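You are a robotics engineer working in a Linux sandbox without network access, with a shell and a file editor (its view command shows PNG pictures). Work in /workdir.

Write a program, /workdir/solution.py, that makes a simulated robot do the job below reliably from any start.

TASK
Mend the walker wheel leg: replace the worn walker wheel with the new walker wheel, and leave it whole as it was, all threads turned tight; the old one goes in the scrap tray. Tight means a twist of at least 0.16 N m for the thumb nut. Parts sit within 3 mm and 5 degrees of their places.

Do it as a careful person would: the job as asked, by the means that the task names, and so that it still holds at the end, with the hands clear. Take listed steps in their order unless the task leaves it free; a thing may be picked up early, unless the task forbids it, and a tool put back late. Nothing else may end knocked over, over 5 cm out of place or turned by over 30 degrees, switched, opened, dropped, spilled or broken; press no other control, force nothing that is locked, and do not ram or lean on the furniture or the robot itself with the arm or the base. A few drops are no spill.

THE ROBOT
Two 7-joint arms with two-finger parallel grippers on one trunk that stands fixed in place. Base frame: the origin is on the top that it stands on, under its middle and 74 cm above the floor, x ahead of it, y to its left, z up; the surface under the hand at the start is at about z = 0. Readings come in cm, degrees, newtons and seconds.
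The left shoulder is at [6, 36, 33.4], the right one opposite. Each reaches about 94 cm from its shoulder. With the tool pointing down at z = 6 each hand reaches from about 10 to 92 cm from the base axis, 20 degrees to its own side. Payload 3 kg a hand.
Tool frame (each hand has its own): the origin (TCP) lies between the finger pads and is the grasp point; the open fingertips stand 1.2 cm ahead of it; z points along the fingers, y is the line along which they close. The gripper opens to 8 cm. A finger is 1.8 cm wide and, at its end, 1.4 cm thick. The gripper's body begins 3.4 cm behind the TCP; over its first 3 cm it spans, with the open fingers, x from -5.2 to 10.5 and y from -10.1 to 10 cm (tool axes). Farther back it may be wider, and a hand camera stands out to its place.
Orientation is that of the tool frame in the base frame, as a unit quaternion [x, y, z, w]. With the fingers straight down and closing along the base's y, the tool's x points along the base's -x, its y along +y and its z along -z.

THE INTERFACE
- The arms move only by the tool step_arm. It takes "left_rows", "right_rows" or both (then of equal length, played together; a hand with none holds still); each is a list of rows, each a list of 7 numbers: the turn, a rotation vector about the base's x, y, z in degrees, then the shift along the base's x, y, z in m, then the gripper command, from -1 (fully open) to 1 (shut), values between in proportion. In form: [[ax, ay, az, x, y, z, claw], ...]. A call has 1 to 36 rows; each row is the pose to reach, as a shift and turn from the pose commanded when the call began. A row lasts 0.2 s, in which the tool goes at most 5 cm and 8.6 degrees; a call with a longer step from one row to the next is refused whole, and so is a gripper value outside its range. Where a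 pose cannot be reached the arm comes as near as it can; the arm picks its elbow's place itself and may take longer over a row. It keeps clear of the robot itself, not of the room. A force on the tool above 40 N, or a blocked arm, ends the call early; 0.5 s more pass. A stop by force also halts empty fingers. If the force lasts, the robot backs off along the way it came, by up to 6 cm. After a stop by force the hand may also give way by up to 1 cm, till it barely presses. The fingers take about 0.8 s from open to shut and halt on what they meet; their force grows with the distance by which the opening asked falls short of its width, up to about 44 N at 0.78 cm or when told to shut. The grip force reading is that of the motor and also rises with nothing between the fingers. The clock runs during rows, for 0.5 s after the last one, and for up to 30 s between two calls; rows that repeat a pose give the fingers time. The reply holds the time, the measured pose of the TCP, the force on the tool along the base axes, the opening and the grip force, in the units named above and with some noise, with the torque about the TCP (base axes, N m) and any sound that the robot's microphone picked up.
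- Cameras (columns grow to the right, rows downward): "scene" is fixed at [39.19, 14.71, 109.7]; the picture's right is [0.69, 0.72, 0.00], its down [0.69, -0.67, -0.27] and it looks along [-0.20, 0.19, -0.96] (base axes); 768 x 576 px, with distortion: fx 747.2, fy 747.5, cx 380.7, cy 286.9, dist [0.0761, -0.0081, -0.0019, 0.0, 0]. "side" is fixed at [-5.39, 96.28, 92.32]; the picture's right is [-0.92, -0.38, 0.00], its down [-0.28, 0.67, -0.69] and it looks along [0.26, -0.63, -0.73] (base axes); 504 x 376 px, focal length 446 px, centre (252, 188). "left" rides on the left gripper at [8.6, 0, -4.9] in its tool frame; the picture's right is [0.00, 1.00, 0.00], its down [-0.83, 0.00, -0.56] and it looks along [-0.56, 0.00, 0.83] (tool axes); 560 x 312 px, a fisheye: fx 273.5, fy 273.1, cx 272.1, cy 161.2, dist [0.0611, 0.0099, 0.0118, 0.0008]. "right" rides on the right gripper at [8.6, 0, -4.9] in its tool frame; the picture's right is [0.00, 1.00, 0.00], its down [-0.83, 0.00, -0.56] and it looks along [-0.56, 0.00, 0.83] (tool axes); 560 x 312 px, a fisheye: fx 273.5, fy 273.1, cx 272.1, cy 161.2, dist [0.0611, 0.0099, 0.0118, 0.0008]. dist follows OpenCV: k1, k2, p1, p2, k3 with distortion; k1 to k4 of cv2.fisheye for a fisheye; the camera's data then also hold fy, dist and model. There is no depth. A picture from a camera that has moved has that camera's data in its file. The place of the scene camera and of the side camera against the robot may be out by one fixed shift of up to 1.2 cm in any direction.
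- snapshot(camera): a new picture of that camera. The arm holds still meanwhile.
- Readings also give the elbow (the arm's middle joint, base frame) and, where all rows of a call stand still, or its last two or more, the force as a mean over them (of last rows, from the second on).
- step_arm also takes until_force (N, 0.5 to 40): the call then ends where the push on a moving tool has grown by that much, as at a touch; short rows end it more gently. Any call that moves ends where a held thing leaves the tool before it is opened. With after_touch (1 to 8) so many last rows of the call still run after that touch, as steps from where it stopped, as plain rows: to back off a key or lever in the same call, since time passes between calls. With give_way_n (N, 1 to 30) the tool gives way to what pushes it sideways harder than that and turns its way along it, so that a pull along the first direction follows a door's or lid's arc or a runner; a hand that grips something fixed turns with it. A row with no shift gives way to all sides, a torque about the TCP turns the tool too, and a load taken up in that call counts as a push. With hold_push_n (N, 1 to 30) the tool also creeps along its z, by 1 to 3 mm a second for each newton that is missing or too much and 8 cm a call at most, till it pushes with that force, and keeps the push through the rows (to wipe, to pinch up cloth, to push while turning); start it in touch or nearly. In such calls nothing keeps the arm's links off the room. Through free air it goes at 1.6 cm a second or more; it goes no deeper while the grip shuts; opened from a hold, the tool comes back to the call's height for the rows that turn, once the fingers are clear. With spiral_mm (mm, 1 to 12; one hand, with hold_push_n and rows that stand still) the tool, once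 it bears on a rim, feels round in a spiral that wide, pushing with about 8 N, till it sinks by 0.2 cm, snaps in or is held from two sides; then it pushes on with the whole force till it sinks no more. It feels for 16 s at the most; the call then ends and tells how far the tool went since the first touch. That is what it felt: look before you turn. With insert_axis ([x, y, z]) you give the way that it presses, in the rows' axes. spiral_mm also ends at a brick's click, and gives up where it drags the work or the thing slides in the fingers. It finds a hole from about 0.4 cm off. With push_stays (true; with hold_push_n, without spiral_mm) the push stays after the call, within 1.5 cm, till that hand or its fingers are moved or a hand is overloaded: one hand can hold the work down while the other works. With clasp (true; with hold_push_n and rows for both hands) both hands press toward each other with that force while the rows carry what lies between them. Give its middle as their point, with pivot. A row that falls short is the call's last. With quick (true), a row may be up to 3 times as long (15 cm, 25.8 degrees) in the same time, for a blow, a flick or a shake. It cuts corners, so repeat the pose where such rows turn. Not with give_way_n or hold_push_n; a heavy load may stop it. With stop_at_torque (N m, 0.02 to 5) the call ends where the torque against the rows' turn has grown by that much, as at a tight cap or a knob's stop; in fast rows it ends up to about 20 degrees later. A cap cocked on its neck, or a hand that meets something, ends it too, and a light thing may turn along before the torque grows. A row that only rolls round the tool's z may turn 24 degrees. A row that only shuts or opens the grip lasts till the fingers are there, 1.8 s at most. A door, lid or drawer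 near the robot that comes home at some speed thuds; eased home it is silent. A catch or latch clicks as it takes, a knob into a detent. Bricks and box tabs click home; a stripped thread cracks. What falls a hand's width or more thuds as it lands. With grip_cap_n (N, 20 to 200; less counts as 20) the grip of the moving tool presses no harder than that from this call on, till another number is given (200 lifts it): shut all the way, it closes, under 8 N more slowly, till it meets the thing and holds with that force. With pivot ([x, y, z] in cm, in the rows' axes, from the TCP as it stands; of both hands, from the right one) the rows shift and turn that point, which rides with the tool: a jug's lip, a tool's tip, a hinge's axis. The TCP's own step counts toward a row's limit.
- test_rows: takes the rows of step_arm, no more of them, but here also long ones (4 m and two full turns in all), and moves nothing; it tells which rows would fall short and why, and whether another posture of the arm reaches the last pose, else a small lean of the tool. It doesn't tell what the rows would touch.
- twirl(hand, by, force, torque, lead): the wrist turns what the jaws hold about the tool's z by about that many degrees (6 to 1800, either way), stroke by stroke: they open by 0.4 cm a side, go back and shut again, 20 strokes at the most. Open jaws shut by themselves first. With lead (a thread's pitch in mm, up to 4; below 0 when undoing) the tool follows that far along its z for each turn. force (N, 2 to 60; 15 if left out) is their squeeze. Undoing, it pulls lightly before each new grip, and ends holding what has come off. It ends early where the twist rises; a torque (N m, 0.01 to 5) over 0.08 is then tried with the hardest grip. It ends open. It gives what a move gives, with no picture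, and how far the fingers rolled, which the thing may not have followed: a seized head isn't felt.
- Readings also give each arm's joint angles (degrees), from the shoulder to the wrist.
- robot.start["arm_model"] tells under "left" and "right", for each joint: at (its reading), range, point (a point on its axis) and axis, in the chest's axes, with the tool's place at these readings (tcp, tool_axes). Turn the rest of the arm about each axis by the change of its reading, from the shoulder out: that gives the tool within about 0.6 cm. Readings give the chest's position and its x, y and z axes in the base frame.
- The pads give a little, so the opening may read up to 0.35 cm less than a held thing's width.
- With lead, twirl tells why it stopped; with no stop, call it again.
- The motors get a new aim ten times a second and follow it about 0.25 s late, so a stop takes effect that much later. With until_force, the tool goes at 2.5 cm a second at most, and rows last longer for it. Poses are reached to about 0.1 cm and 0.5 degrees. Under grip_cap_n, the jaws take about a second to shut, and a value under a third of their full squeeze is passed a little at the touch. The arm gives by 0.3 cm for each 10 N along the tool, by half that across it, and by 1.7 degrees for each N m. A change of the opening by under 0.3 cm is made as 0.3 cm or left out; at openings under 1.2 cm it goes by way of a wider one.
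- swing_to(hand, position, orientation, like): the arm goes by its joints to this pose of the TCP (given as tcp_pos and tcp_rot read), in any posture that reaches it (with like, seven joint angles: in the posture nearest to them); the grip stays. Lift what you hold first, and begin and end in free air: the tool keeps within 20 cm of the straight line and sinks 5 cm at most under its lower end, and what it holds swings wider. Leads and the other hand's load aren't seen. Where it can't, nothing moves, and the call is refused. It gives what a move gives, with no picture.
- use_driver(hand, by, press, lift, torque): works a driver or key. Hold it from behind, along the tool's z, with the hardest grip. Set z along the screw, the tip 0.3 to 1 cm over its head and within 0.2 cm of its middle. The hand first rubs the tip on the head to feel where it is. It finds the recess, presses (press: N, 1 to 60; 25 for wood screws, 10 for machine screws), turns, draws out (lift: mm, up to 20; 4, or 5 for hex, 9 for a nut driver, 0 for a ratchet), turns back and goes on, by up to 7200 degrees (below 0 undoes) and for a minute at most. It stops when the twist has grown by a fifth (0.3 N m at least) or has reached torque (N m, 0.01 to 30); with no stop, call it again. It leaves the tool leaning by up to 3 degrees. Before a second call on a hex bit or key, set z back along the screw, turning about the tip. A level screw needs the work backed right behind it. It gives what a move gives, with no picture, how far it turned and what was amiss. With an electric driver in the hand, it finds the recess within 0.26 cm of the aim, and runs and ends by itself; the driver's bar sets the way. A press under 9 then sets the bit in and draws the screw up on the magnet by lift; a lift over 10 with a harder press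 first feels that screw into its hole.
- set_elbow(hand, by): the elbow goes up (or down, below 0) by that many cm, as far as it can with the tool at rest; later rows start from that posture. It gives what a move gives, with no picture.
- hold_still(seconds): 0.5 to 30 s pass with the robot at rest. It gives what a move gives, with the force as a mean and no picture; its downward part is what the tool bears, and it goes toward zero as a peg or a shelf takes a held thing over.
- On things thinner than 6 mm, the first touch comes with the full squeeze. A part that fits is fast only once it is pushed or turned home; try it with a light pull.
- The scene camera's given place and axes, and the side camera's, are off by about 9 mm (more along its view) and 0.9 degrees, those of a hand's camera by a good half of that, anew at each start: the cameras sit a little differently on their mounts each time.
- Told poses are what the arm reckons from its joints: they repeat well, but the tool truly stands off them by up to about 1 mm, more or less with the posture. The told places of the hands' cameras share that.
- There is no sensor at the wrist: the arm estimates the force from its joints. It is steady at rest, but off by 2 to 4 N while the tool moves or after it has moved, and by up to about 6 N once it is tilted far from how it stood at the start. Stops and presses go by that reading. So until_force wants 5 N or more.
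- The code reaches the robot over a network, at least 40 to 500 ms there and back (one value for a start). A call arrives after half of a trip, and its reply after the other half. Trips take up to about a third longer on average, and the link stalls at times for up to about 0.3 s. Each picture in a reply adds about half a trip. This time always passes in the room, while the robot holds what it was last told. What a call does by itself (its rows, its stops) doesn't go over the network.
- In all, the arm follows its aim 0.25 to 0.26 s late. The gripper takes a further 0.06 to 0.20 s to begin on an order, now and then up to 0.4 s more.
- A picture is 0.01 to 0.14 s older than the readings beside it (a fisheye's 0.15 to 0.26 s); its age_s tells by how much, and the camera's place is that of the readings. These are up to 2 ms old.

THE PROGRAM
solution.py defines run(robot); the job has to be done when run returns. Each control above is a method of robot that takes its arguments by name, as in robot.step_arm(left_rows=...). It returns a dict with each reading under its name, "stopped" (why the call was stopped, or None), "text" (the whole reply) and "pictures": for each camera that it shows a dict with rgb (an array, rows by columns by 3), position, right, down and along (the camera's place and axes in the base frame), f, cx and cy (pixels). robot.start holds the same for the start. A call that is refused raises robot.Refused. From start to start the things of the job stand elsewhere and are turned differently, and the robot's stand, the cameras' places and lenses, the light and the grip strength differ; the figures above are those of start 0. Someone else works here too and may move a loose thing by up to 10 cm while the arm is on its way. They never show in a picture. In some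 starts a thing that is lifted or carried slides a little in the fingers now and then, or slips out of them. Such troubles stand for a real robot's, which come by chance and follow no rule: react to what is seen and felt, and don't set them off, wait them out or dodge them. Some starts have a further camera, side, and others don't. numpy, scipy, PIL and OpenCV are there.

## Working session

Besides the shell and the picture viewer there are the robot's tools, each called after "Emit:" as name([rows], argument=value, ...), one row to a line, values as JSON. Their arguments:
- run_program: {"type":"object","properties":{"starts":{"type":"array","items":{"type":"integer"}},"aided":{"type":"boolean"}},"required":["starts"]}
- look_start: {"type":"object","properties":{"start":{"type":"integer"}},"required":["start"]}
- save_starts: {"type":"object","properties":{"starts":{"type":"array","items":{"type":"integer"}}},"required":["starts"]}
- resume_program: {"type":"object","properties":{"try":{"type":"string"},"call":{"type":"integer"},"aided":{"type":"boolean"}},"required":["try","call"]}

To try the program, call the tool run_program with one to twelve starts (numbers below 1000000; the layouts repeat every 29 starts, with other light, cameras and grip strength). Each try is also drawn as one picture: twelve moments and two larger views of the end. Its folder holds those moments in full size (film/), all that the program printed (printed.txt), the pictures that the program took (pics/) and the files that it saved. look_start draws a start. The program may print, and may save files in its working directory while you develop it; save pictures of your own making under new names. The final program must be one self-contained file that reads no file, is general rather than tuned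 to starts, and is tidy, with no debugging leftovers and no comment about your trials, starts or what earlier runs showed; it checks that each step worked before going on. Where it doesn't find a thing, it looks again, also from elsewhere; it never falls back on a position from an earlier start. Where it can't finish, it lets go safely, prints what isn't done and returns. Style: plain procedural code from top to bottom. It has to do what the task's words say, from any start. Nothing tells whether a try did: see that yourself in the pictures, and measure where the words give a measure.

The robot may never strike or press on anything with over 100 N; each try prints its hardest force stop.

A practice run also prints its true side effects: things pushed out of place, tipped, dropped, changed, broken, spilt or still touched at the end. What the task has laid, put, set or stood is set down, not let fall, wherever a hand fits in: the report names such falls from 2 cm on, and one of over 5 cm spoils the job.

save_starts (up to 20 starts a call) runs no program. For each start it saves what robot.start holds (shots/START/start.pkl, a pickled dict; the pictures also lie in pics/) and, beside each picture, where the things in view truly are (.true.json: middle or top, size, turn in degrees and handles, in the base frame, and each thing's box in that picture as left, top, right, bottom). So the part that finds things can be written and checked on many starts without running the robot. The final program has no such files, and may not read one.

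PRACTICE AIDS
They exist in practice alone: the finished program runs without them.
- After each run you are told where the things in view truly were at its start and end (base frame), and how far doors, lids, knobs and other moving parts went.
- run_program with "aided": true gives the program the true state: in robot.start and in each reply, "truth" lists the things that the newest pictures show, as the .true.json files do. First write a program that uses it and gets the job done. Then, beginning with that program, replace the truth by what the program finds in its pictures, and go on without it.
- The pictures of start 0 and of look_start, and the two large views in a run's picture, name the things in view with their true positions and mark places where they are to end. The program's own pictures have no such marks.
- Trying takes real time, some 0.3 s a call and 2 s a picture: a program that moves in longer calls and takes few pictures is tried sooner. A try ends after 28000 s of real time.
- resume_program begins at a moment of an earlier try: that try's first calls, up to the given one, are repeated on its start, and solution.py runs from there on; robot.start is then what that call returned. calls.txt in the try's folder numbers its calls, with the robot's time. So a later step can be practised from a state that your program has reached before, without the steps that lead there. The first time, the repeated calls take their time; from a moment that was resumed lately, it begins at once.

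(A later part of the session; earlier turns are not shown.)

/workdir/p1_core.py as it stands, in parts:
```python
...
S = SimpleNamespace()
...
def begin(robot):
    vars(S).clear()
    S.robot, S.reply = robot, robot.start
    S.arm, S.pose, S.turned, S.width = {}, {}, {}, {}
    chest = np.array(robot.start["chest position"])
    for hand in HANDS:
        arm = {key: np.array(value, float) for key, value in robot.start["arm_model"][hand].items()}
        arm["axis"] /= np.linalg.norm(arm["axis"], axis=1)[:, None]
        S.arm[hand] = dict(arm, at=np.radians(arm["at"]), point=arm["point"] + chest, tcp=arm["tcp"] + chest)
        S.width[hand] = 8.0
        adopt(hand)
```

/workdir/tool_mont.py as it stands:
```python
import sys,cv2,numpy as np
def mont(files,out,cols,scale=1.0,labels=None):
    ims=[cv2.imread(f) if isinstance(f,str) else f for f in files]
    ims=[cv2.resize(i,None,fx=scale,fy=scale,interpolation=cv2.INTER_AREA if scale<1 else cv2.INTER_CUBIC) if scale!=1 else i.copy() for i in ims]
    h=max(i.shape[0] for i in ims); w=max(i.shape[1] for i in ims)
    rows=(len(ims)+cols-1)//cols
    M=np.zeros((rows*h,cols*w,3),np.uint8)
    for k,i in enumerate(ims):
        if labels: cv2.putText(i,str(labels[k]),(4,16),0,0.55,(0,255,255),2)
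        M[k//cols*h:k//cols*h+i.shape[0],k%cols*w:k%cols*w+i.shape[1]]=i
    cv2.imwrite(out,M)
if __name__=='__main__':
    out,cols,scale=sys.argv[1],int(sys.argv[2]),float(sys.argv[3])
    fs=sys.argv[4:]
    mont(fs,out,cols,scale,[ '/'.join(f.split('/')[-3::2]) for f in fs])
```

View /workdir/v/m1.png

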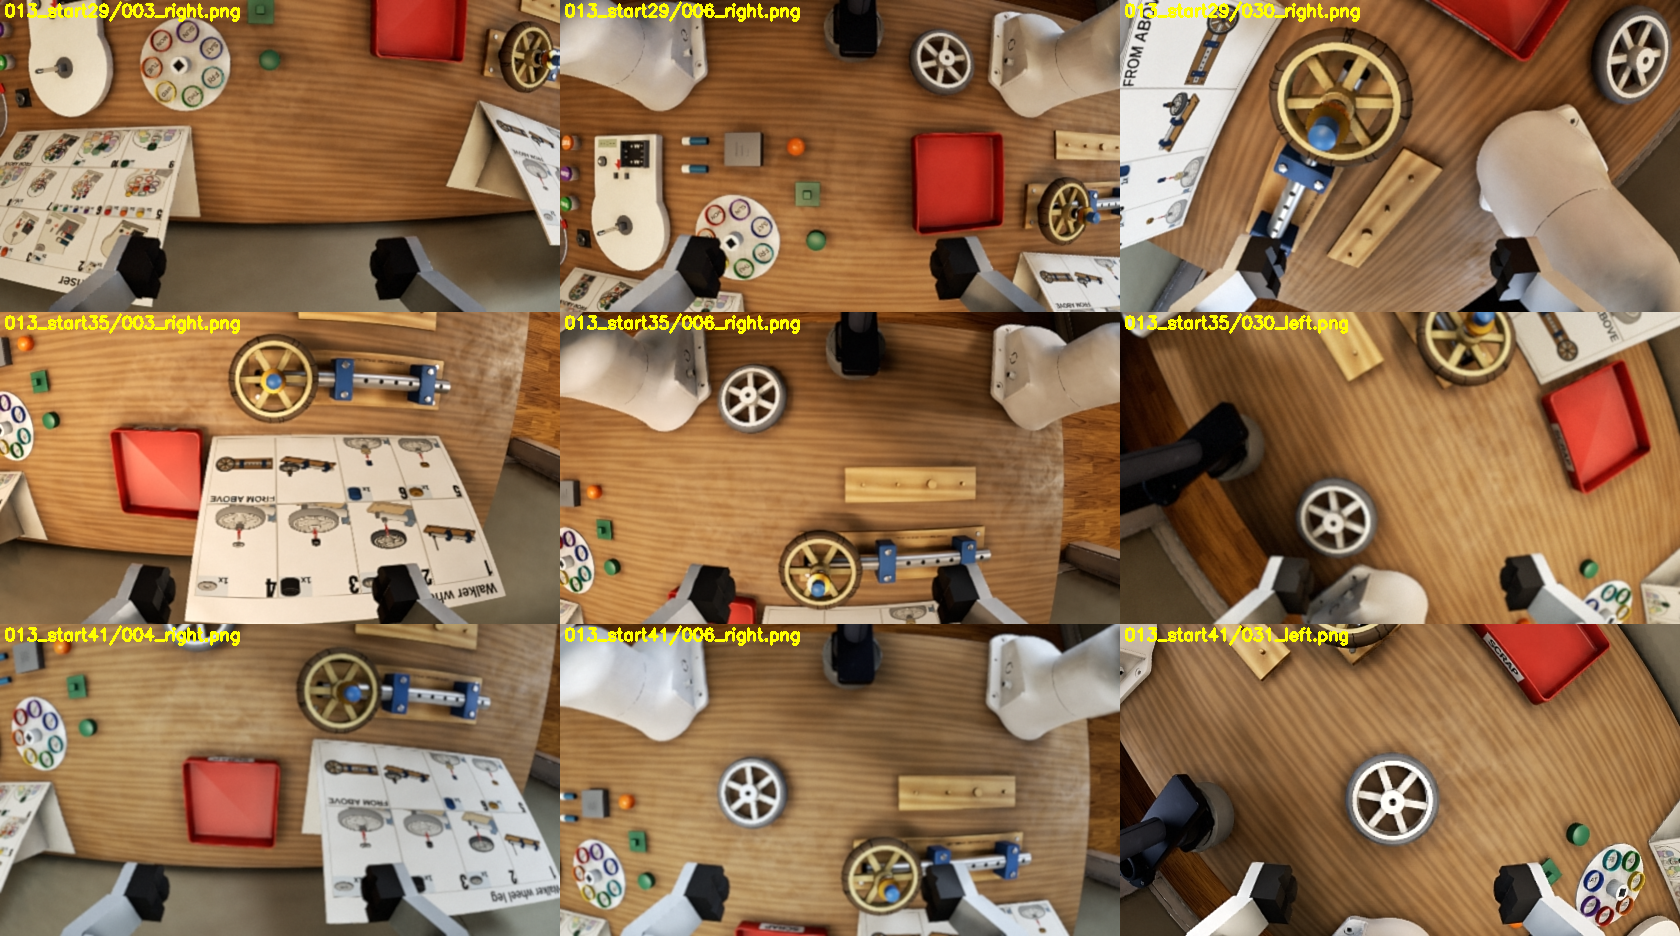

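View /workdir/runs/013_start38/film.png

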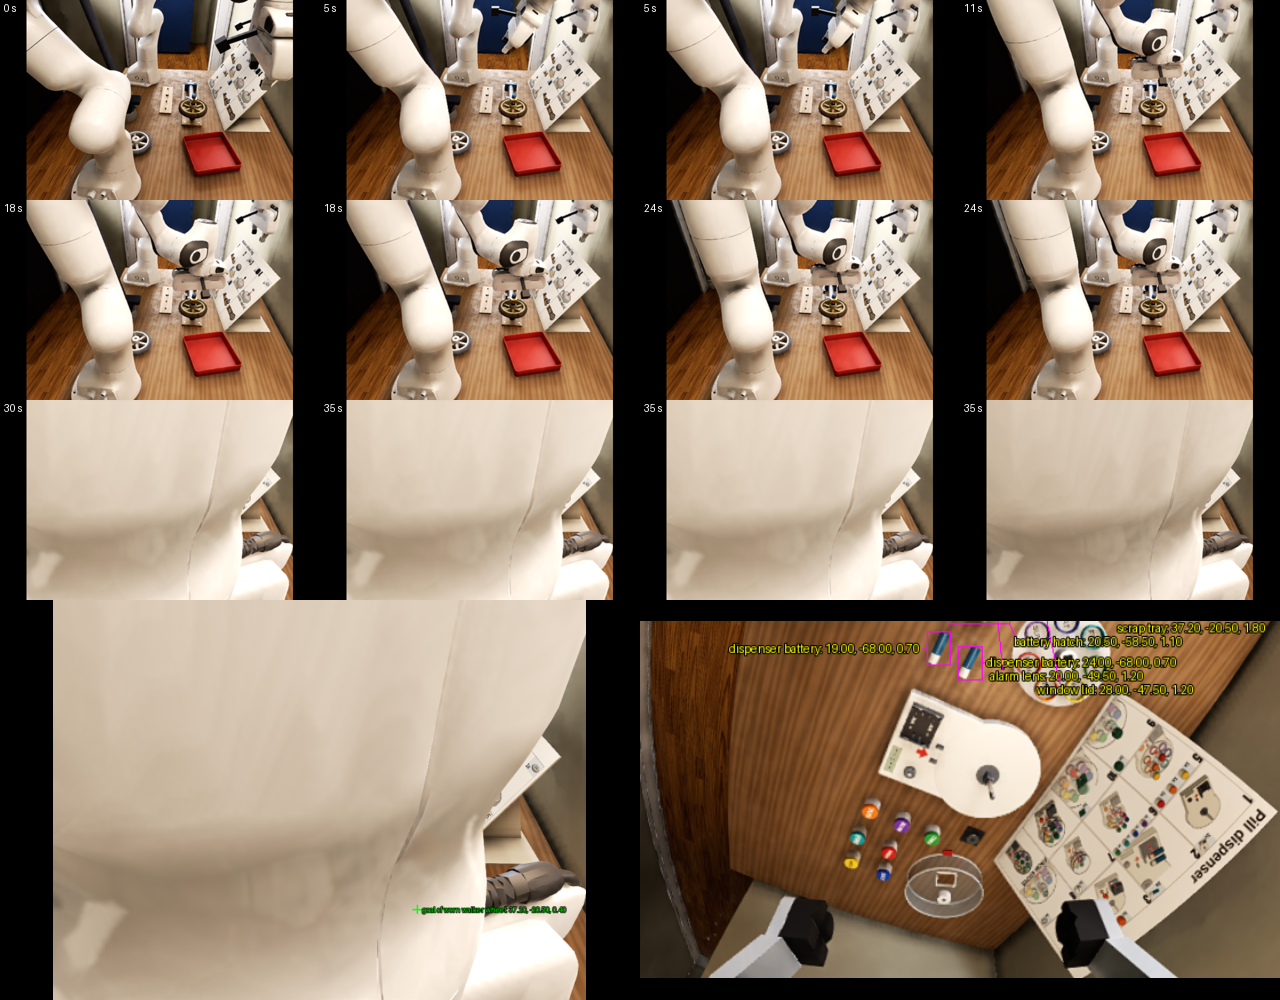

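```bash
cd /workdir; cat > p2_eyes.py <<'E'

# ---------------------------------------------------------------- cameras

def camera(pic, error=None):
    """The true place and axes of a hand camera; error is its shift and turn on the mount."""
    error = S.mount[pic["hand"]] if error is None else error
    axes = np.array([pic["right"], pic["down"], pic["along"]])
    return pic["position"] + error[:3] @ axes, cv2.Rodrigues(np.radians(error[3:]))[0].T @ axes


def fisheye(pic, angle):
    return angle * np.polyval([*pic["dist"][::-1], 1], angle ** 2)


def project(pic, points, error=None):
    eye, axes = camera(pic, error)
    p = (np.asarray(points) - eye) @ axes.T
    off = np.hypot(p[..., 0], p[..., 1]) + 1e-9
    scale = fisheye(pic, np.arctan2(off, p[..., 2])) / off
    return np.stack([pic["cx"] + pic["f"] * scale * p[..., 0],
                     pic["cy"] + pic["fy"] * scale * p[..., 1]], -1)


def inside(pic, pixels, border=2):
    height, width = pic["rgb"].shape[:2]
    return ((pixels > border) & (pixels < [width - 1 - border, height - 1 - border])).all(-1)


def plan_view(pic, middle, half, z, step, image=None):
    """The picture as a map of the level z: its colours, what is in view, and each cell's place."""
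    ticks = np.arange(-round(half / step), round(half / step) + 1) * step
    grid = np.stack(np.meshgrid(middle[0] + ticks, middle[1] + ticks), -1)
    pixels = project(pic, np.dstack([grid, np.full(grid.shape[:2], z)])).astype(np.float32)
    image = pic["rgb"].astype(np.float32) if image is None else image.astype(np.float32)
    view = cv2.remap(image, pixels, None, cv2.INTER_LINEAR, borderMode=cv2.BORDER_REPLICATE)
    return view, inside(pic, pixels), grid


def circle(centre, radius, count=90):
    angles = np.linspace(0, 2 * np.pi, count, endpoint=False)
    return np.asarray(centre) + radius * np.stack([np.cos(angles), np.sin(angles), 0 * angles], -1)


def brightness(rgb):
    return rgb @ np.array([0.3, 0.55, 0.15], np.float32)


def find_edges(pic, image, points, beyond, reach, sign):
    """The strongest step in image near each point, sought on the way from it to beyond."""
    pixels = project(pic, points)
    normals = project(pic, beyond) - pixels
    normals /= np.linalg.norm(normals, axis=1)[:, None] + 1e-9
    ticks = np.arange(-reach - 2, reach + 2.01, 0.25)
    at = pixels[:, None] + normals[:, None] * ticks[:, None]
    layers = np.atleast_3d(image).transpose(2, 0, 1)
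    slopes = np.array([4 * gaussian_filter1d(map_coordinates(layer, [at[..., 1], at[..., 0]], order=1,
                                                             mode="nearest"), 3, order=1) for layer in layers])
    slope = sign * slopes[0] if sign else np.linalg.norm(slopes, axis=0)
    peak = 8 + slope[:, 8:-8].argmax(1)
    a, b, c = (slope[np.arange(len(peak)), peak + k] for k in (-1, 0, 1))
    offset = ticks[peak] + 0.125 * np.clip((a - c) / (a - 2 * b + c - 1e-9), -1, 1)
    good = (b > 2.5) & (b >= a) & (b >= c) & inside(pic, pixels)
    return pixels + normals * offset[:, None], normals, good


# ---------------------------------------------------------------- seeing the wheels

def ring_kernels(rings, step):
    """Kernels that sum the outward slope round each (radius, weight)."""
    size = int(max(r for r, _ in rings) / step) + 3
    x, y = np.meshgrid(*[np.arange(-size, size + 1) * step] * 2)
    off = np.hypot(x, y) + 1e-9
    bands = [np.exp(-0.5 * ((off - r) / (0.6 * step)) ** 2) for r, _ in rings]
    total = sum(band * weight / band.sum() for band, (_, weight) in zip(bands, rings))
    return (total * x / off).astype(np.float32), (total * y / off).astype(np.float32)


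def spot_rim(pic, middle, half, levels, step, fits=None):
    """The best match for a wheel's light rim round middle: its score and its centre."""
    kx, ky = ring_kernels([(RIM_OUT, -0.55), (RIM_IN, 0.45)], step)
    best = (0.0, None)
    for z in levels:
        view, seen, grid = plan_view(pic, middle, half + RIM_OUT, z, step)
        light = cv2.GaussianBlur(np.log(brightness(view) + 15), (0, 0), 0.6)
        gy, gx = np.gradient(light)
        weight = seen / np.sqrt(gx ** 2 + gy ** 2 + 0.03 ** 2)
        score = cv2.filter2D(gx * weight, -1, kx) + cv2.filter2D(gy * weight, -1, ky)
        score[np.abs(grid - middle[:2]).max(-1) > half] = 0
        if fits:
            score *= fits(view, step)
        at = np.unravel_index(score.argmax(), score.shape)
        if score[at] > best[0]:
            best = (float(score[at]), np.r_[grid[at], z])
    return best


def rim_edges(pic, centre, reach, lean=(0, 0)):
    """Edge points of the rim's top face, as (places on the wheel, pixels, normals)."""
    light = brightness(pic["rgb"].astype(np.float32))
    axes = cv2.Rodrigues(np.radians([*lean, 0]))[0]
    found = []
    for radius, sign in ((RIM_OUT, -1), (RIM_IN, 1)):
        ring = circle([0, 0, 0], radius, 120)
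        pixels, normals, good = find_edges(pic, light, centre + ring @ axes.T, centre + 1.01 * ring @ axes.T,
                                           reach, sign)
        found.append((ring[good], pixels[good], normals[good]))
    return [np.concatenate(column) for column in zip(*found)]


def fit_mount(hand, pics, guess):
    """Fit the camera's error on its mount and the wheel's centre to several views of one wheel."""
    S.mount[hand] = np.zeros(6)
    sightings = [spot_rim(pic, guess, 4, guess[2] + np.arange(-2.4, 2.5, 0.4), 0.15) for pic in pics]
    usable = [(pic, at) for pic, (score, at) in zip(pics, sightings) if score > 0.4]
    if len(usable) < 3:
        return None

    def rough(v):
        misses = [at + camera(pic, np.r_[v[:3], 0, 0, 0])[0] - pic["position"] - [*v[3:], guess[2]]
                  for pic, at in usable]
        return np.r_[np.ravel(misses), 0.05 * v[:3]]

    v = least_squares(rough, np.r_[0, 0, 0, guess[:2]], loss="soft_l1", f_scale=0.3).x
    v = np.r_[v[:3], 0, 0, 0, v[3:]]
    for reach in (5, 4, 3, 2):
        S.mount[hand] = v[:6]
        found = [(pic, *rim_edges(pic, np.r_[v[6:], guess[2]], reach)) for pic, _ in usable]

        def misses(v):
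            off = [((project(pic, ring + [*v[6:], guess[2]], v[:6]) - pixels) * normals).sum(1)
                   for pic, ring, pixels, normals in found]
            return np.concatenate(off)

        v = least_squares(lambda v: np.r_[misses(v), np.repeat(v[3:6] * 0.6, 9)], v, loss="cauchy", f_scale=reach / 3).x
    S.mount[hand] = v[:6]
    S.dev = (np.median(abs(misses(v))), [s for s, _ in sightings])
    return np.r_[v[6:], guess[2]] if np.median(abs(misses(v))) < 1 else None
E
cat > devload.py <<'E'
import devvis,glob,json,numpy as np,cv2
from tool_mont import mont
np.set_printoptions(precision=2,suppress=True,linewidth=200)
def load(f):
    p=devvis.load(f); p['hand']='left' if 'left' in f.split('/')[-1] else 'right'; return p
def truth(s):
    th={}
    for f in glob.glob(f'/workdir/shots/{s%29}/pics/*.true.json'):
        for t in json.load(open(f))['things']: th.setdefault(t['name'],t)
    return {k:np.array(v.get('centre',v.get('top'))+[v['yaw']]) for k,v in th.items()}
E
cat > t5.py <<'E'
from devload import *
exec(open('p1_core.py').read()); RIM_OUT,RIM_IN=5.16,4.6
exec(open('p2_eyes.py').read())
import time,pickle
ims=[]; C={}
for d in sorted(glob.glob('runs/013_*')):
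    s=int(d.split('start')[1]); T=truth(s); ax=T['axle cap']
    pics=[load(f) for f in sorted(glob.glob(d+'/pics/*right.png'))][1:8]
    S.mount={'right':np.zeros(6)}
    t=time.time()
    o=[]
    for z,n in((8.65,'axle cap'),(2.25,'new walker wheel')):
        for p in pics[:2]:
            sc,at=spot_rim(p,np.array([28,5.]),45,z+np.array([-1.5,0,1.5]),.25); o.append((round(sc,2),round(float(np.linalg.norm(at[:2]-T[n][:2])),1)))
    t1=time.time()-t
    c=fit_mount('right',pics[2:],np.array([*ax[:2]+.7,8.65])); C[s]=S.mount['right']
    print(s,o,'|',S.mount['right'],c[:2]-ax[:2],round(S.dev[0],2),np.array(S.dev[1]),round(t1,1),round(time.time()-t,1))
    p=pics[-1]; im=cv2.resize(p['rgb'][:,:,::-1],None,fx=3,fy=3,interpolation=cv2.INTER_CUBIC)
    for z,r in((15,.9),(13.2,.9),(12.9,1.5),(11.5,1.5)):
        for u in project(p,circle([*c[:2],z],r,30)): cv2.circle(im,tuple(np.round(u*3+1).astype(int)),1,(0,255,0),-1)
    u=(project(p,[*c[:2],13.6])*3).astype(int); im=cv2.copyMakeBorder(im,0,200,0,0,0); ims.append(im[u[1]-190:u[1]+170,u[0]-150:u[0]+150])
mont(ims,'v/m1.png',5); pickle.dump(C,open('C13.pkl','wb'))
E
python3 t5.py
```

```text
29 [(0.81, 0.8), (0.78, 1.0), (0.28, 41.3), (0.88, 0.7)] | [-0.03  0.29  0.24 -0.52  0.78 -0.04] [ 0.01 -0.08] 0.18 [0.87 0.87 0.89 0.86 0.82] 0.5 0.9
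32 [(0.78, 0.4), (0.78, 0.2), (0.32, 67.8), (0.83, 0.3)] | [ 0.47 -0.19  0.18  0.03 -0.42  0.27] [ 0.04 -0.  ] 0.22 [0.91 0.89 0.88 0.8  0.89] 0.5 1.0
35 [(0.83, 0.2), (0.9, 0.4), (0.3, 31.1), (0.85, 0.3)] | [ 0.06 -0.26 -0.03  0.17 -0.42  0.54] [-0.04  0.  ] 0.16 [0.87 0.85 0.88 0.84 0.81] 0.4 0.8
38 [(0.66, 0.0), (0.89, 0.4), (0.3, 27.4), (0.88, 0.4)] | [ 0.15  0.09 -0.18  0.    0.4  -0.15] [0.07 0.07] 0.18 [0.87 0.84 0.84 0.85 0.78] 0.4 0.8
41 [(0.9, 0.5), (0.83, 0.6), (0.31, 0.6), (0.84, 0.2)] | [ 0.36  0.06 -0.37 -0.08  0.04  0.17] [-0.01  0.03] 0.22 [0.89 0.87 0.87 0.86 0.8 ] 0.4 0.8
44 [(0.87, 0.0), (0.86, 0.2), (0.28, 33.5), (0.81, 0.2)] | [-0.22 -0.19 -0.12 -0.1  -0.06  0.26] [-0.12  0.05] 0.21 [0.89 0.86 0.9  0.84 0.84] 0.4 0.8
47 [(0.89, 0.6), (0.54, 0.8), (0.29, 36.5), (0.83, 0.2)] | [ 0.14  0.23 -0.18 -0.06 -0.44  0.76] [-0.07 -0.04] 0.22 [0.85 0.86 0.87 0.85 0.8 ] 0.4 0.8
50 [(0.73, 0.2), (0.76, 0.6), (0.33, 15.4), (0.88, 0.5)] | [ 0.26  0.41  0.05  0.04 -0.14 -0.72] [-0.07 -0.02] 0.2 [0.88 0.87 0.88 0.85 0.83] 0.4 0.8
53 [(0.9, 0.4), (0.88, 0.5), (0.29, 38.1), (0.87, 0.7)] | [-0.23 -0.1  -0.05 -0.45  0.04 -0.61] [-0.14  0.01] 0.17 [0.88 0.88 0.88 0.83 0.85] 0.4 0.8
56 [(0.84, 0.7), (0.84, 0.5), (0.29, 26.3), (0.83, 0.4)] | [ 0.1  -0.06 -0.52  0.2   0.36 -0.17] [ 0.04 -0.02] 0.28 [0.88 0.86 0.87 0.86 0.84] 0.5 0.8
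```

View /workdir/v/m1.png

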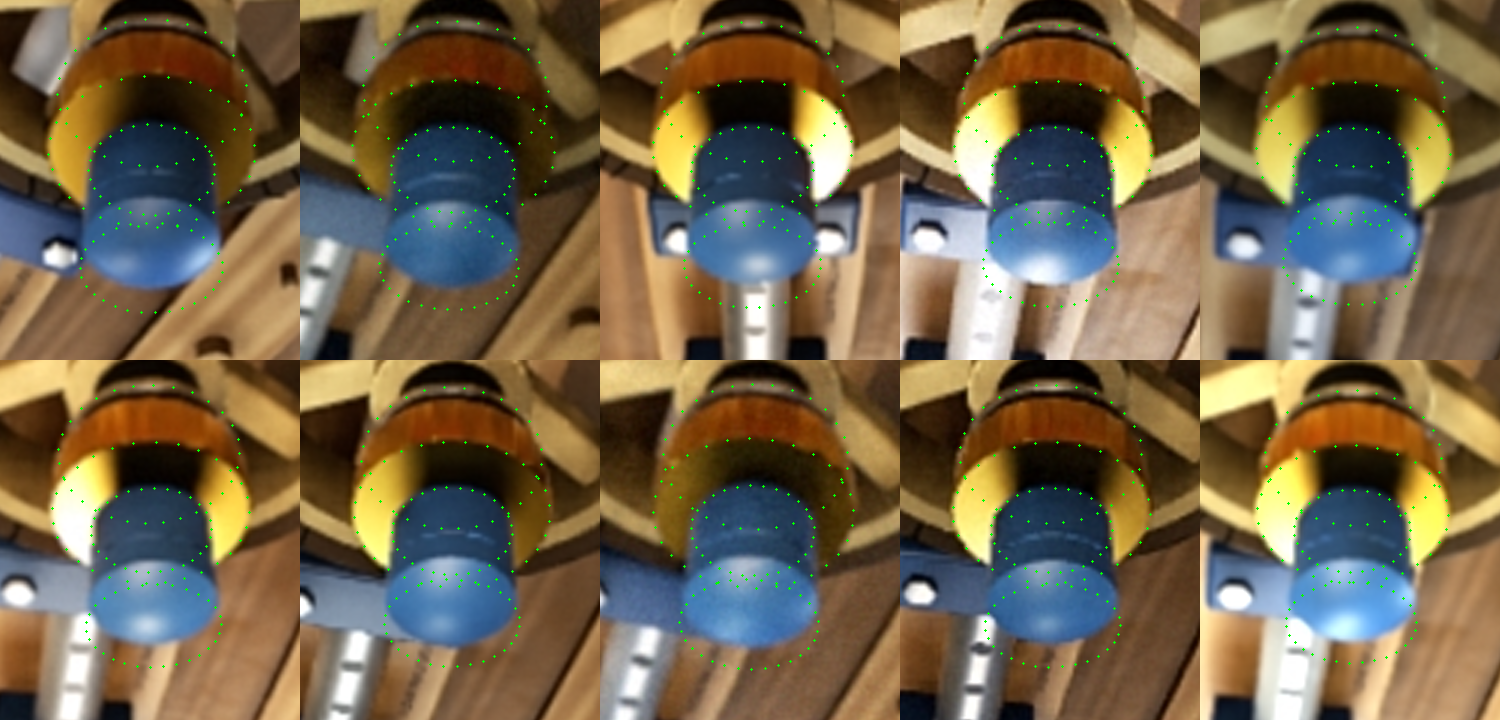

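```bash
cd /workdir; ls; cat p1_core.py
```

```text
C13.pkl
__pycache__
c1.npy
devlib.py
devload.py
devvis.py
p1_core.py
p2_eyes.py
pics
runs
shots
solution.py
start0
t1.py
t2.py
t3.py
t4.py
t5.py
tool_list.py
tool_mont.py
v
"""Replace the worn wheel of the walker leg with the new one.

Lengths are in cm, angles in degrees. A pose is [x, y, z, yaw, tilt]: the hand camera
faces along yaw, and tilt leans the hand's body that way.
"""
from types import SimpleNamespace

import cv2
import numpy as np
from scipy.ndimage import gaussian_filter1d, map_coordinates
from scipy.optimize import least_squares
from scipy.spatial.transform import Rotation

HANDS = ("right", "left")
SIDE = {"right": -1, "left": 1}
DOWN = Rotation.from_quat([0, 1, 0, 0])
TIP = 1.2                    # the fingertips, ahead of the TCP

S = SimpleNamespace()


class Trouble(Exception):
    """A step that cannot be finished."""


# ---------------------------------------------------------------- arms

def turn(yaw, tilt=0.0):
    return Rotation.from_euler("ZY", [yaw, tilt], degrees=True) * DOWN


def heading(angle):
    return np.array([np.cos(np.radians(angle)), np.sin(np.radians(angle))])


def wrap(angle, middle=0.0):
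    return (angle - middle + 180) % 360 - 180 + middle


def polar(hand, xy):
    """Distance and bearing of a place from the hand's shoulder."""
    d = np.asarray(xy[:2]) - S.arm[hand]["point"][0][:2]
    return np.hypot(*d), wrap(np.degrees(np.arctan2(d[1], d[0])), -45 * SIDE[hand])


def easy_yaw(hand, xy):
    """The yaw at which the last joint is in the middle of its range."""
    return polar(hand, xy)[1] - 45 * SIDE[hand]


def tool_of(hand, joints):
    """The tool's place and axes, and the Jacobian, at these joint angles (radians)."""
    arm = S.arm[hand]
    axes, shift = np.eye(3), np.zeros(3)
    lines, points = [], []
    for axis, point, angle in zip(arm["axis"], arm["point"], joints - arm["at"]):
        lines.append(axes @ axis)
        points.append(axes @ point + shift)
        step = cv2.Rodrigues(lines[-1] * angle)[0]
        axes, shift = step @ axes, step @ (shift - points[-1]) + points[-1]
    tcp = axes @ arm["tcp"] + shift
    jacobian = np.vstack([np.cross(lines, tcp - np.array(points)).T, 30 * np.array(lines).T])
    return tcp, axes @ arm["tool_axes"].T, jacobian


def posture(hand, pose):
    """Elbow-up joint angles for a pose, and how far they keep from the joints' ends."""
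    reach, bearing = polar(hand, pose)
    joints = np.radians([-SIDE[hand] * bearing, reach - 40, 0, 190 - 1.2 * reach, 0, 35,
                         SIDE[hand] * (pose[3] - bearing)])
    goal = turn(*pose[3:]).as_matrix()
    free = [0, 1, 3, 4, 5, 6]
    for _ in range(25):
        tcp, axes, jacobian = tool_of(hand, joints)
        error = np.r_[pose[:3] - tcp, 30 * cv2.Rodrigues(goal @ axes.T)[0].ravel()]
        if np.linalg.norm(error) < 0.05:
            joints = np.degrees(joints)
            low, high = S.arm[hand]["range"].T
            return joints, min((joints - low).min(), (high - joints).min(), joints[3] - 35)
        j = jacobian[:, free]
        step = np.linalg.solve(j.T @ j + np.eye(6), j.T @ error)
        joints[free] += step / max(1, 2 * abs(step).max())
    return np.degrees(joints), -99.0


def reading(hand, name):
    return np.array(S.reply[f"{hand}_{name}"], float)


def tcp(hand):
    return reading(hand, "tcp_pos")


def adopt(hand):
    """Take the measured pose for the commanded one."""
    S.turned[hand] = Rotation.from_quat(reading(hand, "tcp_rot"))
    yaw, tilt, _ = (S.turned[hand] * DOWN.inv()).as_euler("ZYX", degrees=True)
    S.pose[hand] = np.r_[tcp(hand), wrap(yaw, easy_yaw(hand, tcp(hand))), tilt]


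def rows_for(hand, poses, widths=None):
    widths = [S.width[hand]] * len(poses) if widths is None else widths
    back = S.turned[hand].inv()
    return [[*map(float, (turn(*p[3:]) * back).as_rotvec(degrees=True)),
             *map(float, (p[:3] - S.pose[hand][:3]) / 100), float(1 - w / 4)]
            for p, w in zip(poses, widths)]


def play(hand, poses, widths=None, **options):
    """Run through the poses, one a row. Returns why the arm stopped early, or None."""
    widths = [S.width[hand]] * len(poses) if widths is None else widths
    for first in range(0, len(poses), 36):
        part, part_widths = poses[first:first + 36], widths[first:first + 36]
        S.reply = S.robot.step_arm(**{f"{hand}_rows": rows_for(hand, part, part_widths)}, **options)
        S.pose[hand], S.turned[hand] = np.array(part[-1], float), turn(*part[-1][3:])
        S.width[hand] = part_widths[-1]
        stopped = S.reply["stopped"] or ("out of reach" if "out of reach" in S.reply["text"] else None)
        if stopped or np.linalg.norm(tcp(hand) - S.pose[hand][:3]) > 0.5:
            adopt(hand)
        if stopped:
            return stopped
    return None


def line(start, end, pace=4.0):
    change = np.asarray(end, float) - start
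    count = max(np.linalg.norm(change[:3]) / pace, np.hypot(*change[3:]) / 8, 1)
    return [start + change * t for t in np.linspace(0, 1, int(np.ceil(count)) + 1)[1:]]


def arc(hand, start, end):
    """Poses from start to end that swing round the shoulder instead of cutting past it."""
    (r0, a0), (r1, a1) = polar(hand, start), polar(hand, end)
    length = np.linalg.norm([r1 - r0, np.radians(a1 - a0) * max(r0, r1), end[2] - start[2]])
    count = max(length / 4.5, np.hypot(*(end - start)[3:]) / 8, 1)
    poses = []
    for t in np.linspace(0, 1, int(np.ceil(count)) + 1)[1:]:
        poses.append(start + (end - start) * t)
        poses[-1][:2] = S.arm[hand]["point"][0][:2] + (r0 + (r1 - r0) * t) * heading(a0 + (a1 - a0) * t)
    return poses


def begin(robot):
    vars(S).clear()
    S.robot, S.reply = robot, robot.start
    S.arm, S.pose, S.turned, S.width = {}, {}, {}, {}
    chest = np.array(robot.start["chest position"])
    for hand in HANDS:
        arm = {key: np.array(value, float) for key, value in robot.start["arm_model"][hand].items()}
        arm["axis"] /= np.linalg.norm(arm["axis"], axis=1)[:, None]
        S.arm[hand] = dict(arm, at=np.radians(arm["at"]), point=arm["point"] + chest, tcp=arm["tcp"] + chest)
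        S.width[hand] = 8.0
        adopt(hand)
```

```bash
cd /workdir; cat p2_eyes.py; echo ------; cat solution.py; echo -----; cat devload.py; cat t5.py; cat tool_mont.py
```

```text
# ---------------------------------------------------------------- cameras

def camera(pic, error=None):
    """The true place and axes of a hand camera; error is its shift and turn on the mount."""
    error = S.mount[pic["hand"]] if error is None else error
    axes = np.array([pic["right"], pic["down"], pic["along"]])
    return pic["position"] + error[:3] @ axes, cv2.Rodrigues(np.radians(error[3:]))[0].T @ axes


def fisheye(pic, angle):
    return angle * np.polyval([*pic["dist"][::-1], 1], angle ** 2)


def project(pic, points, error=None):
    eye, axes = camera(pic, error)
    p = (np.asarray(points) - eye) @ axes.T
    off = np.hypot(p[..., 0], p[..., 1]) + 1e-9
    scale = fisheye(pic, np.arctan2(off, p[..., 2])) / off
    return np.stack([pic["cx"] + pic["f"] * scale * p[..., 0],
                     pic["cy"] + pic["fy"] * scale * p[..., 1]], -1)


def inside(pic, pixels, border=2):
    height, width = pic["rgb"].shape[:2]
    return ((pixels > border) & (pixels < [width - 1 - border, height - 1 - border])).all(-1)


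def plan_view(pic, middle, half, z, step, image=None):
    """The picture as a map of the level z: its colours, what is in view, and each cell's place."""
    ticks = np.arange(-round(half / step), round(half / step) + 1) * step
    grid = np.stack(np.meshgrid(middle[0] + ticks, middle[1] + ticks), -1)
    pixels = project(pic, np.dstack([grid, np.full(grid.shape[:2], z)])).astype(np.float32)
    image = pic["rgb"].astype(np.float32) if image is None else image.astype(np.float32)
    view = cv2.remap(image, pixels, None, cv2.INTER_LINEAR, borderMode=cv2.BORDER_REPLICATE)
    return view, inside(pic, pixels), grid


def circle(centre, radius, count=90):
    angles = np.linspace(0, 2 * np.pi, count, endpoint=False)
    return np.asarray(centre) + radius * np.stack([np.cos(angles), np.sin(angles), 0 * angles], -1)


def brightness(rgb):
    return rgb @ np.array([0.3, 0.55, 0.15], np.float32)


def find_edges(pic, image, points, beyond, reach, sign):
    """The strongest step in image near each point, sought on the way from it to beyond."""
    pixels = project(pic, points)
    normals = project(pic, beyond) - pixels
    normals /= np.linalg.norm(normals, axis=1)[:, None] + 1e-9
    ticks = np.arange(-reach - 2, reach + 2.01, 0.25)
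    at = pixels[:, None] + normals[:, None] * ticks[:, None]
    layers = np.atleast_3d(image).transpose(2, 0, 1)
    slopes = np.array([4 * gaussian_filter1d(map_coordinates(layer, [at[..., 1], at[..., 0]], order=1,
                                                             mode="nearest"), 3, order=1) for layer in layers])
    slope = sign * slopes[0] if sign else np.linalg.norm(slopes, axis=0)
    peak = 8 + slope[:, 8:-8].argmax(1)
    a, b, c = (slope[np.arange(len(peak)), peak + k] for k in (-1, 0, 1))
    offset = ticks[peak] + 0.125 * np.clip((a - c) / (a - 2 * b + c - 1e-9), -1, 1)
    good = (b > 2.5) & (b >= a) & (b >= c) & inside(pic, pixels)
    return pixels + normals * offset[:, None], normals, good


# ---------------------------------------------------------------- seeing the wheels

def ring_kernels(rings, step):
    """Kernels that sum the outward slope round each (radius, weight)."""
    size = int(max(r for r, _ in rings) / step) + 3
    x, y = np.meshgrid(*[np.arange(-size, size + 1) * step] * 2)
    off = np.hypot(x, y) + 1e-9
    bands = [np.exp(-0.5 * ((off - r) / (0.6 * step)) ** 2) for r, _ in rings]
    total = sum(band * weight / band.sum() for band, (_, weight) in zip(bands, rings))
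    return (total * x / off).astype(np.float32), (total * y / off).astype(np.float32)


def spot_rim(pic, middle, half, levels, step, fits=None):
    """The best match for a wheel's light rim round middle: its score and its centre."""
    kx, ky = ring_kernels([(RIM_OUT, -0.55), (RIM_IN, 0.45)], step)
    best = (0.0, None)
    for z in levels:
        view, seen, grid = plan_view(pic, middle, half + RIM_OUT, z, step)
        light = cv2.GaussianBlur(np.log(brightness(view) + 15), (0, 0), 0.6)
        gy, gx = np.gradient(light)
        weight = seen / np.sqrt(gx ** 2 + gy ** 2 + 0.03 ** 2)
        score = cv2.filter2D(gx * weight, -1, kx) + cv2.filter2D(gy * weight, -1, ky)
        score[np.abs(grid - middle[:2]).max(-1) > half] = 0
        if fits:
            score *= fits(view, step)
        at = np.unravel_index(score.argmax(), score.shape)
        if score[at] > best[0]:
            best = (float(score[at]), np.r_[grid[at], z])
    return best


def rim_edges(pic, centre, reach, lean=(0, 0)):
    """Edge points of the rim's top face, as (places on the wheel, pixels, normals)."""
    light = brightness(pic["rgb"].astype(np.float32))
    axes = cv2.Rodrigues(np.radians([*lean, 0]))[0]
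    found = []
    for radius, sign in ((RIM_OUT, -1), (RIM_IN, 1)):
        ring = circle([0, 0, 0], radius, 120)
        pixels, normals, good = find_edges(pic, light, centre + ring @ axes.T, centre + 1.01 * ring @ axes.T,
                                           reach, sign)
        found.append((ring[good], pixels[good], normals[good]))
    return [np.concatenate(column) for column in zip(*found)]


def fit_mount(hand, pics, guess):
    """Fit the camera's error on its mount and the wheel's centre to several views of one wheel."""
    S.mount[hand] = np.zeros(6)
    sightings = [spot_rim(pic, guess, 4, guess[2] + np.arange(-2.4, 2.5, 0.4), 0.15) for pic in pics]
    usable = [(pic, at) for pic, (score, at) in zip(pics, sightings) if score > 0.4]
    if len(usable) < 3:
        return None

    def rough(v):
        misses = [at + camera(pic, np.r_[v[:3], 0, 0, 0])[0] - pic["position"] - [*v[3:], guess[2]]
                  for pic, at in usable]
        return np.r_[np.ravel(misses), 0.05 * v[:3]]

    v = least_squares(rough, np.r_[0, 0, 0, guess[:2]], loss="soft_l1", f_scale=0.3).x
    v = np.r_[v[:3], 0, 0, 0, v[3:]]
    for reach in (5, 4, 3, 2):
        S.mount[hand] = v[:6]
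        found = [(pic, *rim_edges(pic, np.r_[v[6:], guess[2]], reach)) for pic, _ in usable]

        def misses(v):
            off = [((project(pic, ring + [*v[6:], guess[2]], v[:6]) - pixels) * normals).sum(1)
                   for pic, ring, pixels, normals in found]
            return np.concatenate(off)

        v = least_squares(lambda v: np.r_[misses(v), np.repeat(v[3:6] * 0.6, 9)], v, loss="cauchy", f_scale=reach / 3).x
    S.mount[hand] = v[:6]
    S.dev = (np.median(abs(misses(v))), [s for s, _ in sightings])
    return np.r_[v[6:], guess[2]] if np.median(abs(misses(v))) < 1 else None
------
import sys,time,pickle; sys.path.insert(0,'/workdir')
from p1_core import *
def go(h,p,hold=0):
    p=np.array(p,float)
    r=play(h,arc(h,S.pose[h],p)+[p]*hold)
    if r: print('STOP',h,p,r)
def rest(h,z=44):
    xy=S.arm[h]['point'][0][:2]+38*heading(65*SIDE[h]); go(h,[*xy,z,65*SIDE[h],0])
def run(robot):
    t0=time.time()
    begin(robot)
    T={t['name']:np.array(t.get('centre',t.get('top'))) for t in robot.start['truth']}
    ax=T['worn walker wheel']; nw=T['new walker wheel']
    rest('left'); h='right'
    go(h,[42,-6,40,0,12]); robot.snapshot(camera=h)
    go(h,[26,-4,38,0,34]); robot.snapshot(camera=h)
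    e=easy_yaw(h,ax)
    for dy in(-100,0,100):
        go(h,[*ax[:2],20,e+dy,0],1); robot.snapshot(camera=h)
    p=np.r_[ax[:2]-5*heading(e),18,e,0]
    go(h,p,1); robot.snapshot(camera=h)
    p=np.r_[ax[:2],17,e,0]
    go(h,p,1); robot.snapshot(camera=h)
    out=[]
    for i in range(4):
        err=tcp(h)-p[:3]; out.append(np.round(err*10,1).tolist())
        S.pose[h][:3]+=err*.7
        play(h,[p,p])
    print(out)
    go(h,[*ax[:2],24,e,0])
    h='left' if polar('left',nw)[0]>40 else 'right'
    if h=='left': rest('right')
    b=polar(h,nw)[1]
    go(h,[*nw[:2],30,b-60*SIDE[h],30]); robot.snapshot(camera=h)
    go(h,[*nw[:2],15,b-60*SIDE[h],30],1); robot.snapshot(camera=h)
    print('real',round(time.time()-t0))
-----
import devvis,glob,json,numpy as np,cv2
from tool_mont import mont
np.set_printoptions(precision=2,suppress=True,linewidth=200)
def load(f):
    p=devvis.load(f); p['hand']='left' if 'left' in f.split('/')[-1] else 'right'; return p
def truth(s):
    th={}
    for f in glob.glob(f'/workdir/shots/{s%29}/pics/*.true.json'):
        for t in json.load(open(f))['things']: th.setdefault(t['name'],t)
    return {k:np.array(v.get('centre',v.get('top'))+[v['yaw']]) for k,v in th.items()}
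from devload import *
exec(open('p1_core.py').read()); RIM_OUT,RIM_IN=5.16,4.6
exec(open('p2_eyes.py').read())
import time,pickle
ims=[]; C={}
for d in sorted(glob.glob('runs/013_*')):
    s=int(d.split('start')[1]); T=truth(s); ax=T['axle cap']
    pics=[load(f) for f in sorted(glob.glob(d+'/pics/*right.png'))][1:8]
    S.mount={'right':np.zeros(6)}
    t=time.time()
    o=[]
    for z,n in((8.65,'axle cap'),(2.25,'new walker wheel')):
        for p in pics[:2]:
            sc,at=spot_rim(p,np.array([28,5.]),45,z+np.array([-1.5,0,1.5]),.25); o.append((round(sc,2),round(float(np.linalg.norm(at[:2]-T[n][:2])),1)))
    t1=time.time()-t
    c=fit_mount('right',pics[2:],np.array([*ax[:2]+.7,8.65])); C[s]=S.mount['right']
    print(s,o,'|',S.mount['right'],c[:2]-ax[:2],round(S.dev[0],2),np.array(S.dev[1]),round(t1,1),round(time.time()-t,1))
    p=pics[-1]; im=cv2.resize(p['rgb'][:,:,::-1],None,fx=3,fy=3,interpolation=cv2.INTER_CUBIC)
    for z,r in((15,.9),(13.2,.9),(12.9,1.5),(11.5,1.5)):
        for u in project(p,circle([*c[:2],z],r,30)): cv2.circle(im,tuple(np.round(u*3+1).astype(int)),1,(0,255,0),-1)
    u=(project(p,[*c[:2],13.6])*3).astype(int); im=cv2.copyMakeBorder(im,0,200,0,0,0); ims.append(im[u[1]-190:u[1]+170,u[0]-150:u[0]+150])
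mont(ims,'v/m1.png',5); pickle.dump(C,open('C13.pkl','wb'))
import sys,cv2,numpy as np
def mont(files,out,cols,scale=1.0,labels=None):
    ims=[cv2.imread(f) if isinstance(f,str) else f for f in files]
    ims=[cv2.resize(i,None,fx=scale,fy=scale,interpolation=cv2.INTER_AREA if scale<1 else cv2.INTER_CUBIC) if scale!=1 else i.copy() for i in ims]
    h=max(i.shape[0] for i in ims); w=max(i.shape[1] for i in ims)
    rows=(len(ims)+cols-1)//cols
    M=np.zeros((rows*h,cols*w,3),np.uint8)
    for k,i in enumerate(ims):
        if labels: cv2.putText(i,str(labels[k]),(4,16),0,0.55,(0,255,255),2)
        M[k//cols*h:k//cols*h+i.shape[0],k%cols*w:k%cols*w+i.shape[1]]=i
    cv2.imwrite(out,M)
if __name__=='__main__':
    out,cols,scale=sys.argv[1],int(sys.argv[2]),float(sys.argv[3])
    fs=sys.argv[4:]
    mont(fs,out,cols,scale,[ '/'.join(f.split('/')[-3::2]) for f in fs])
```

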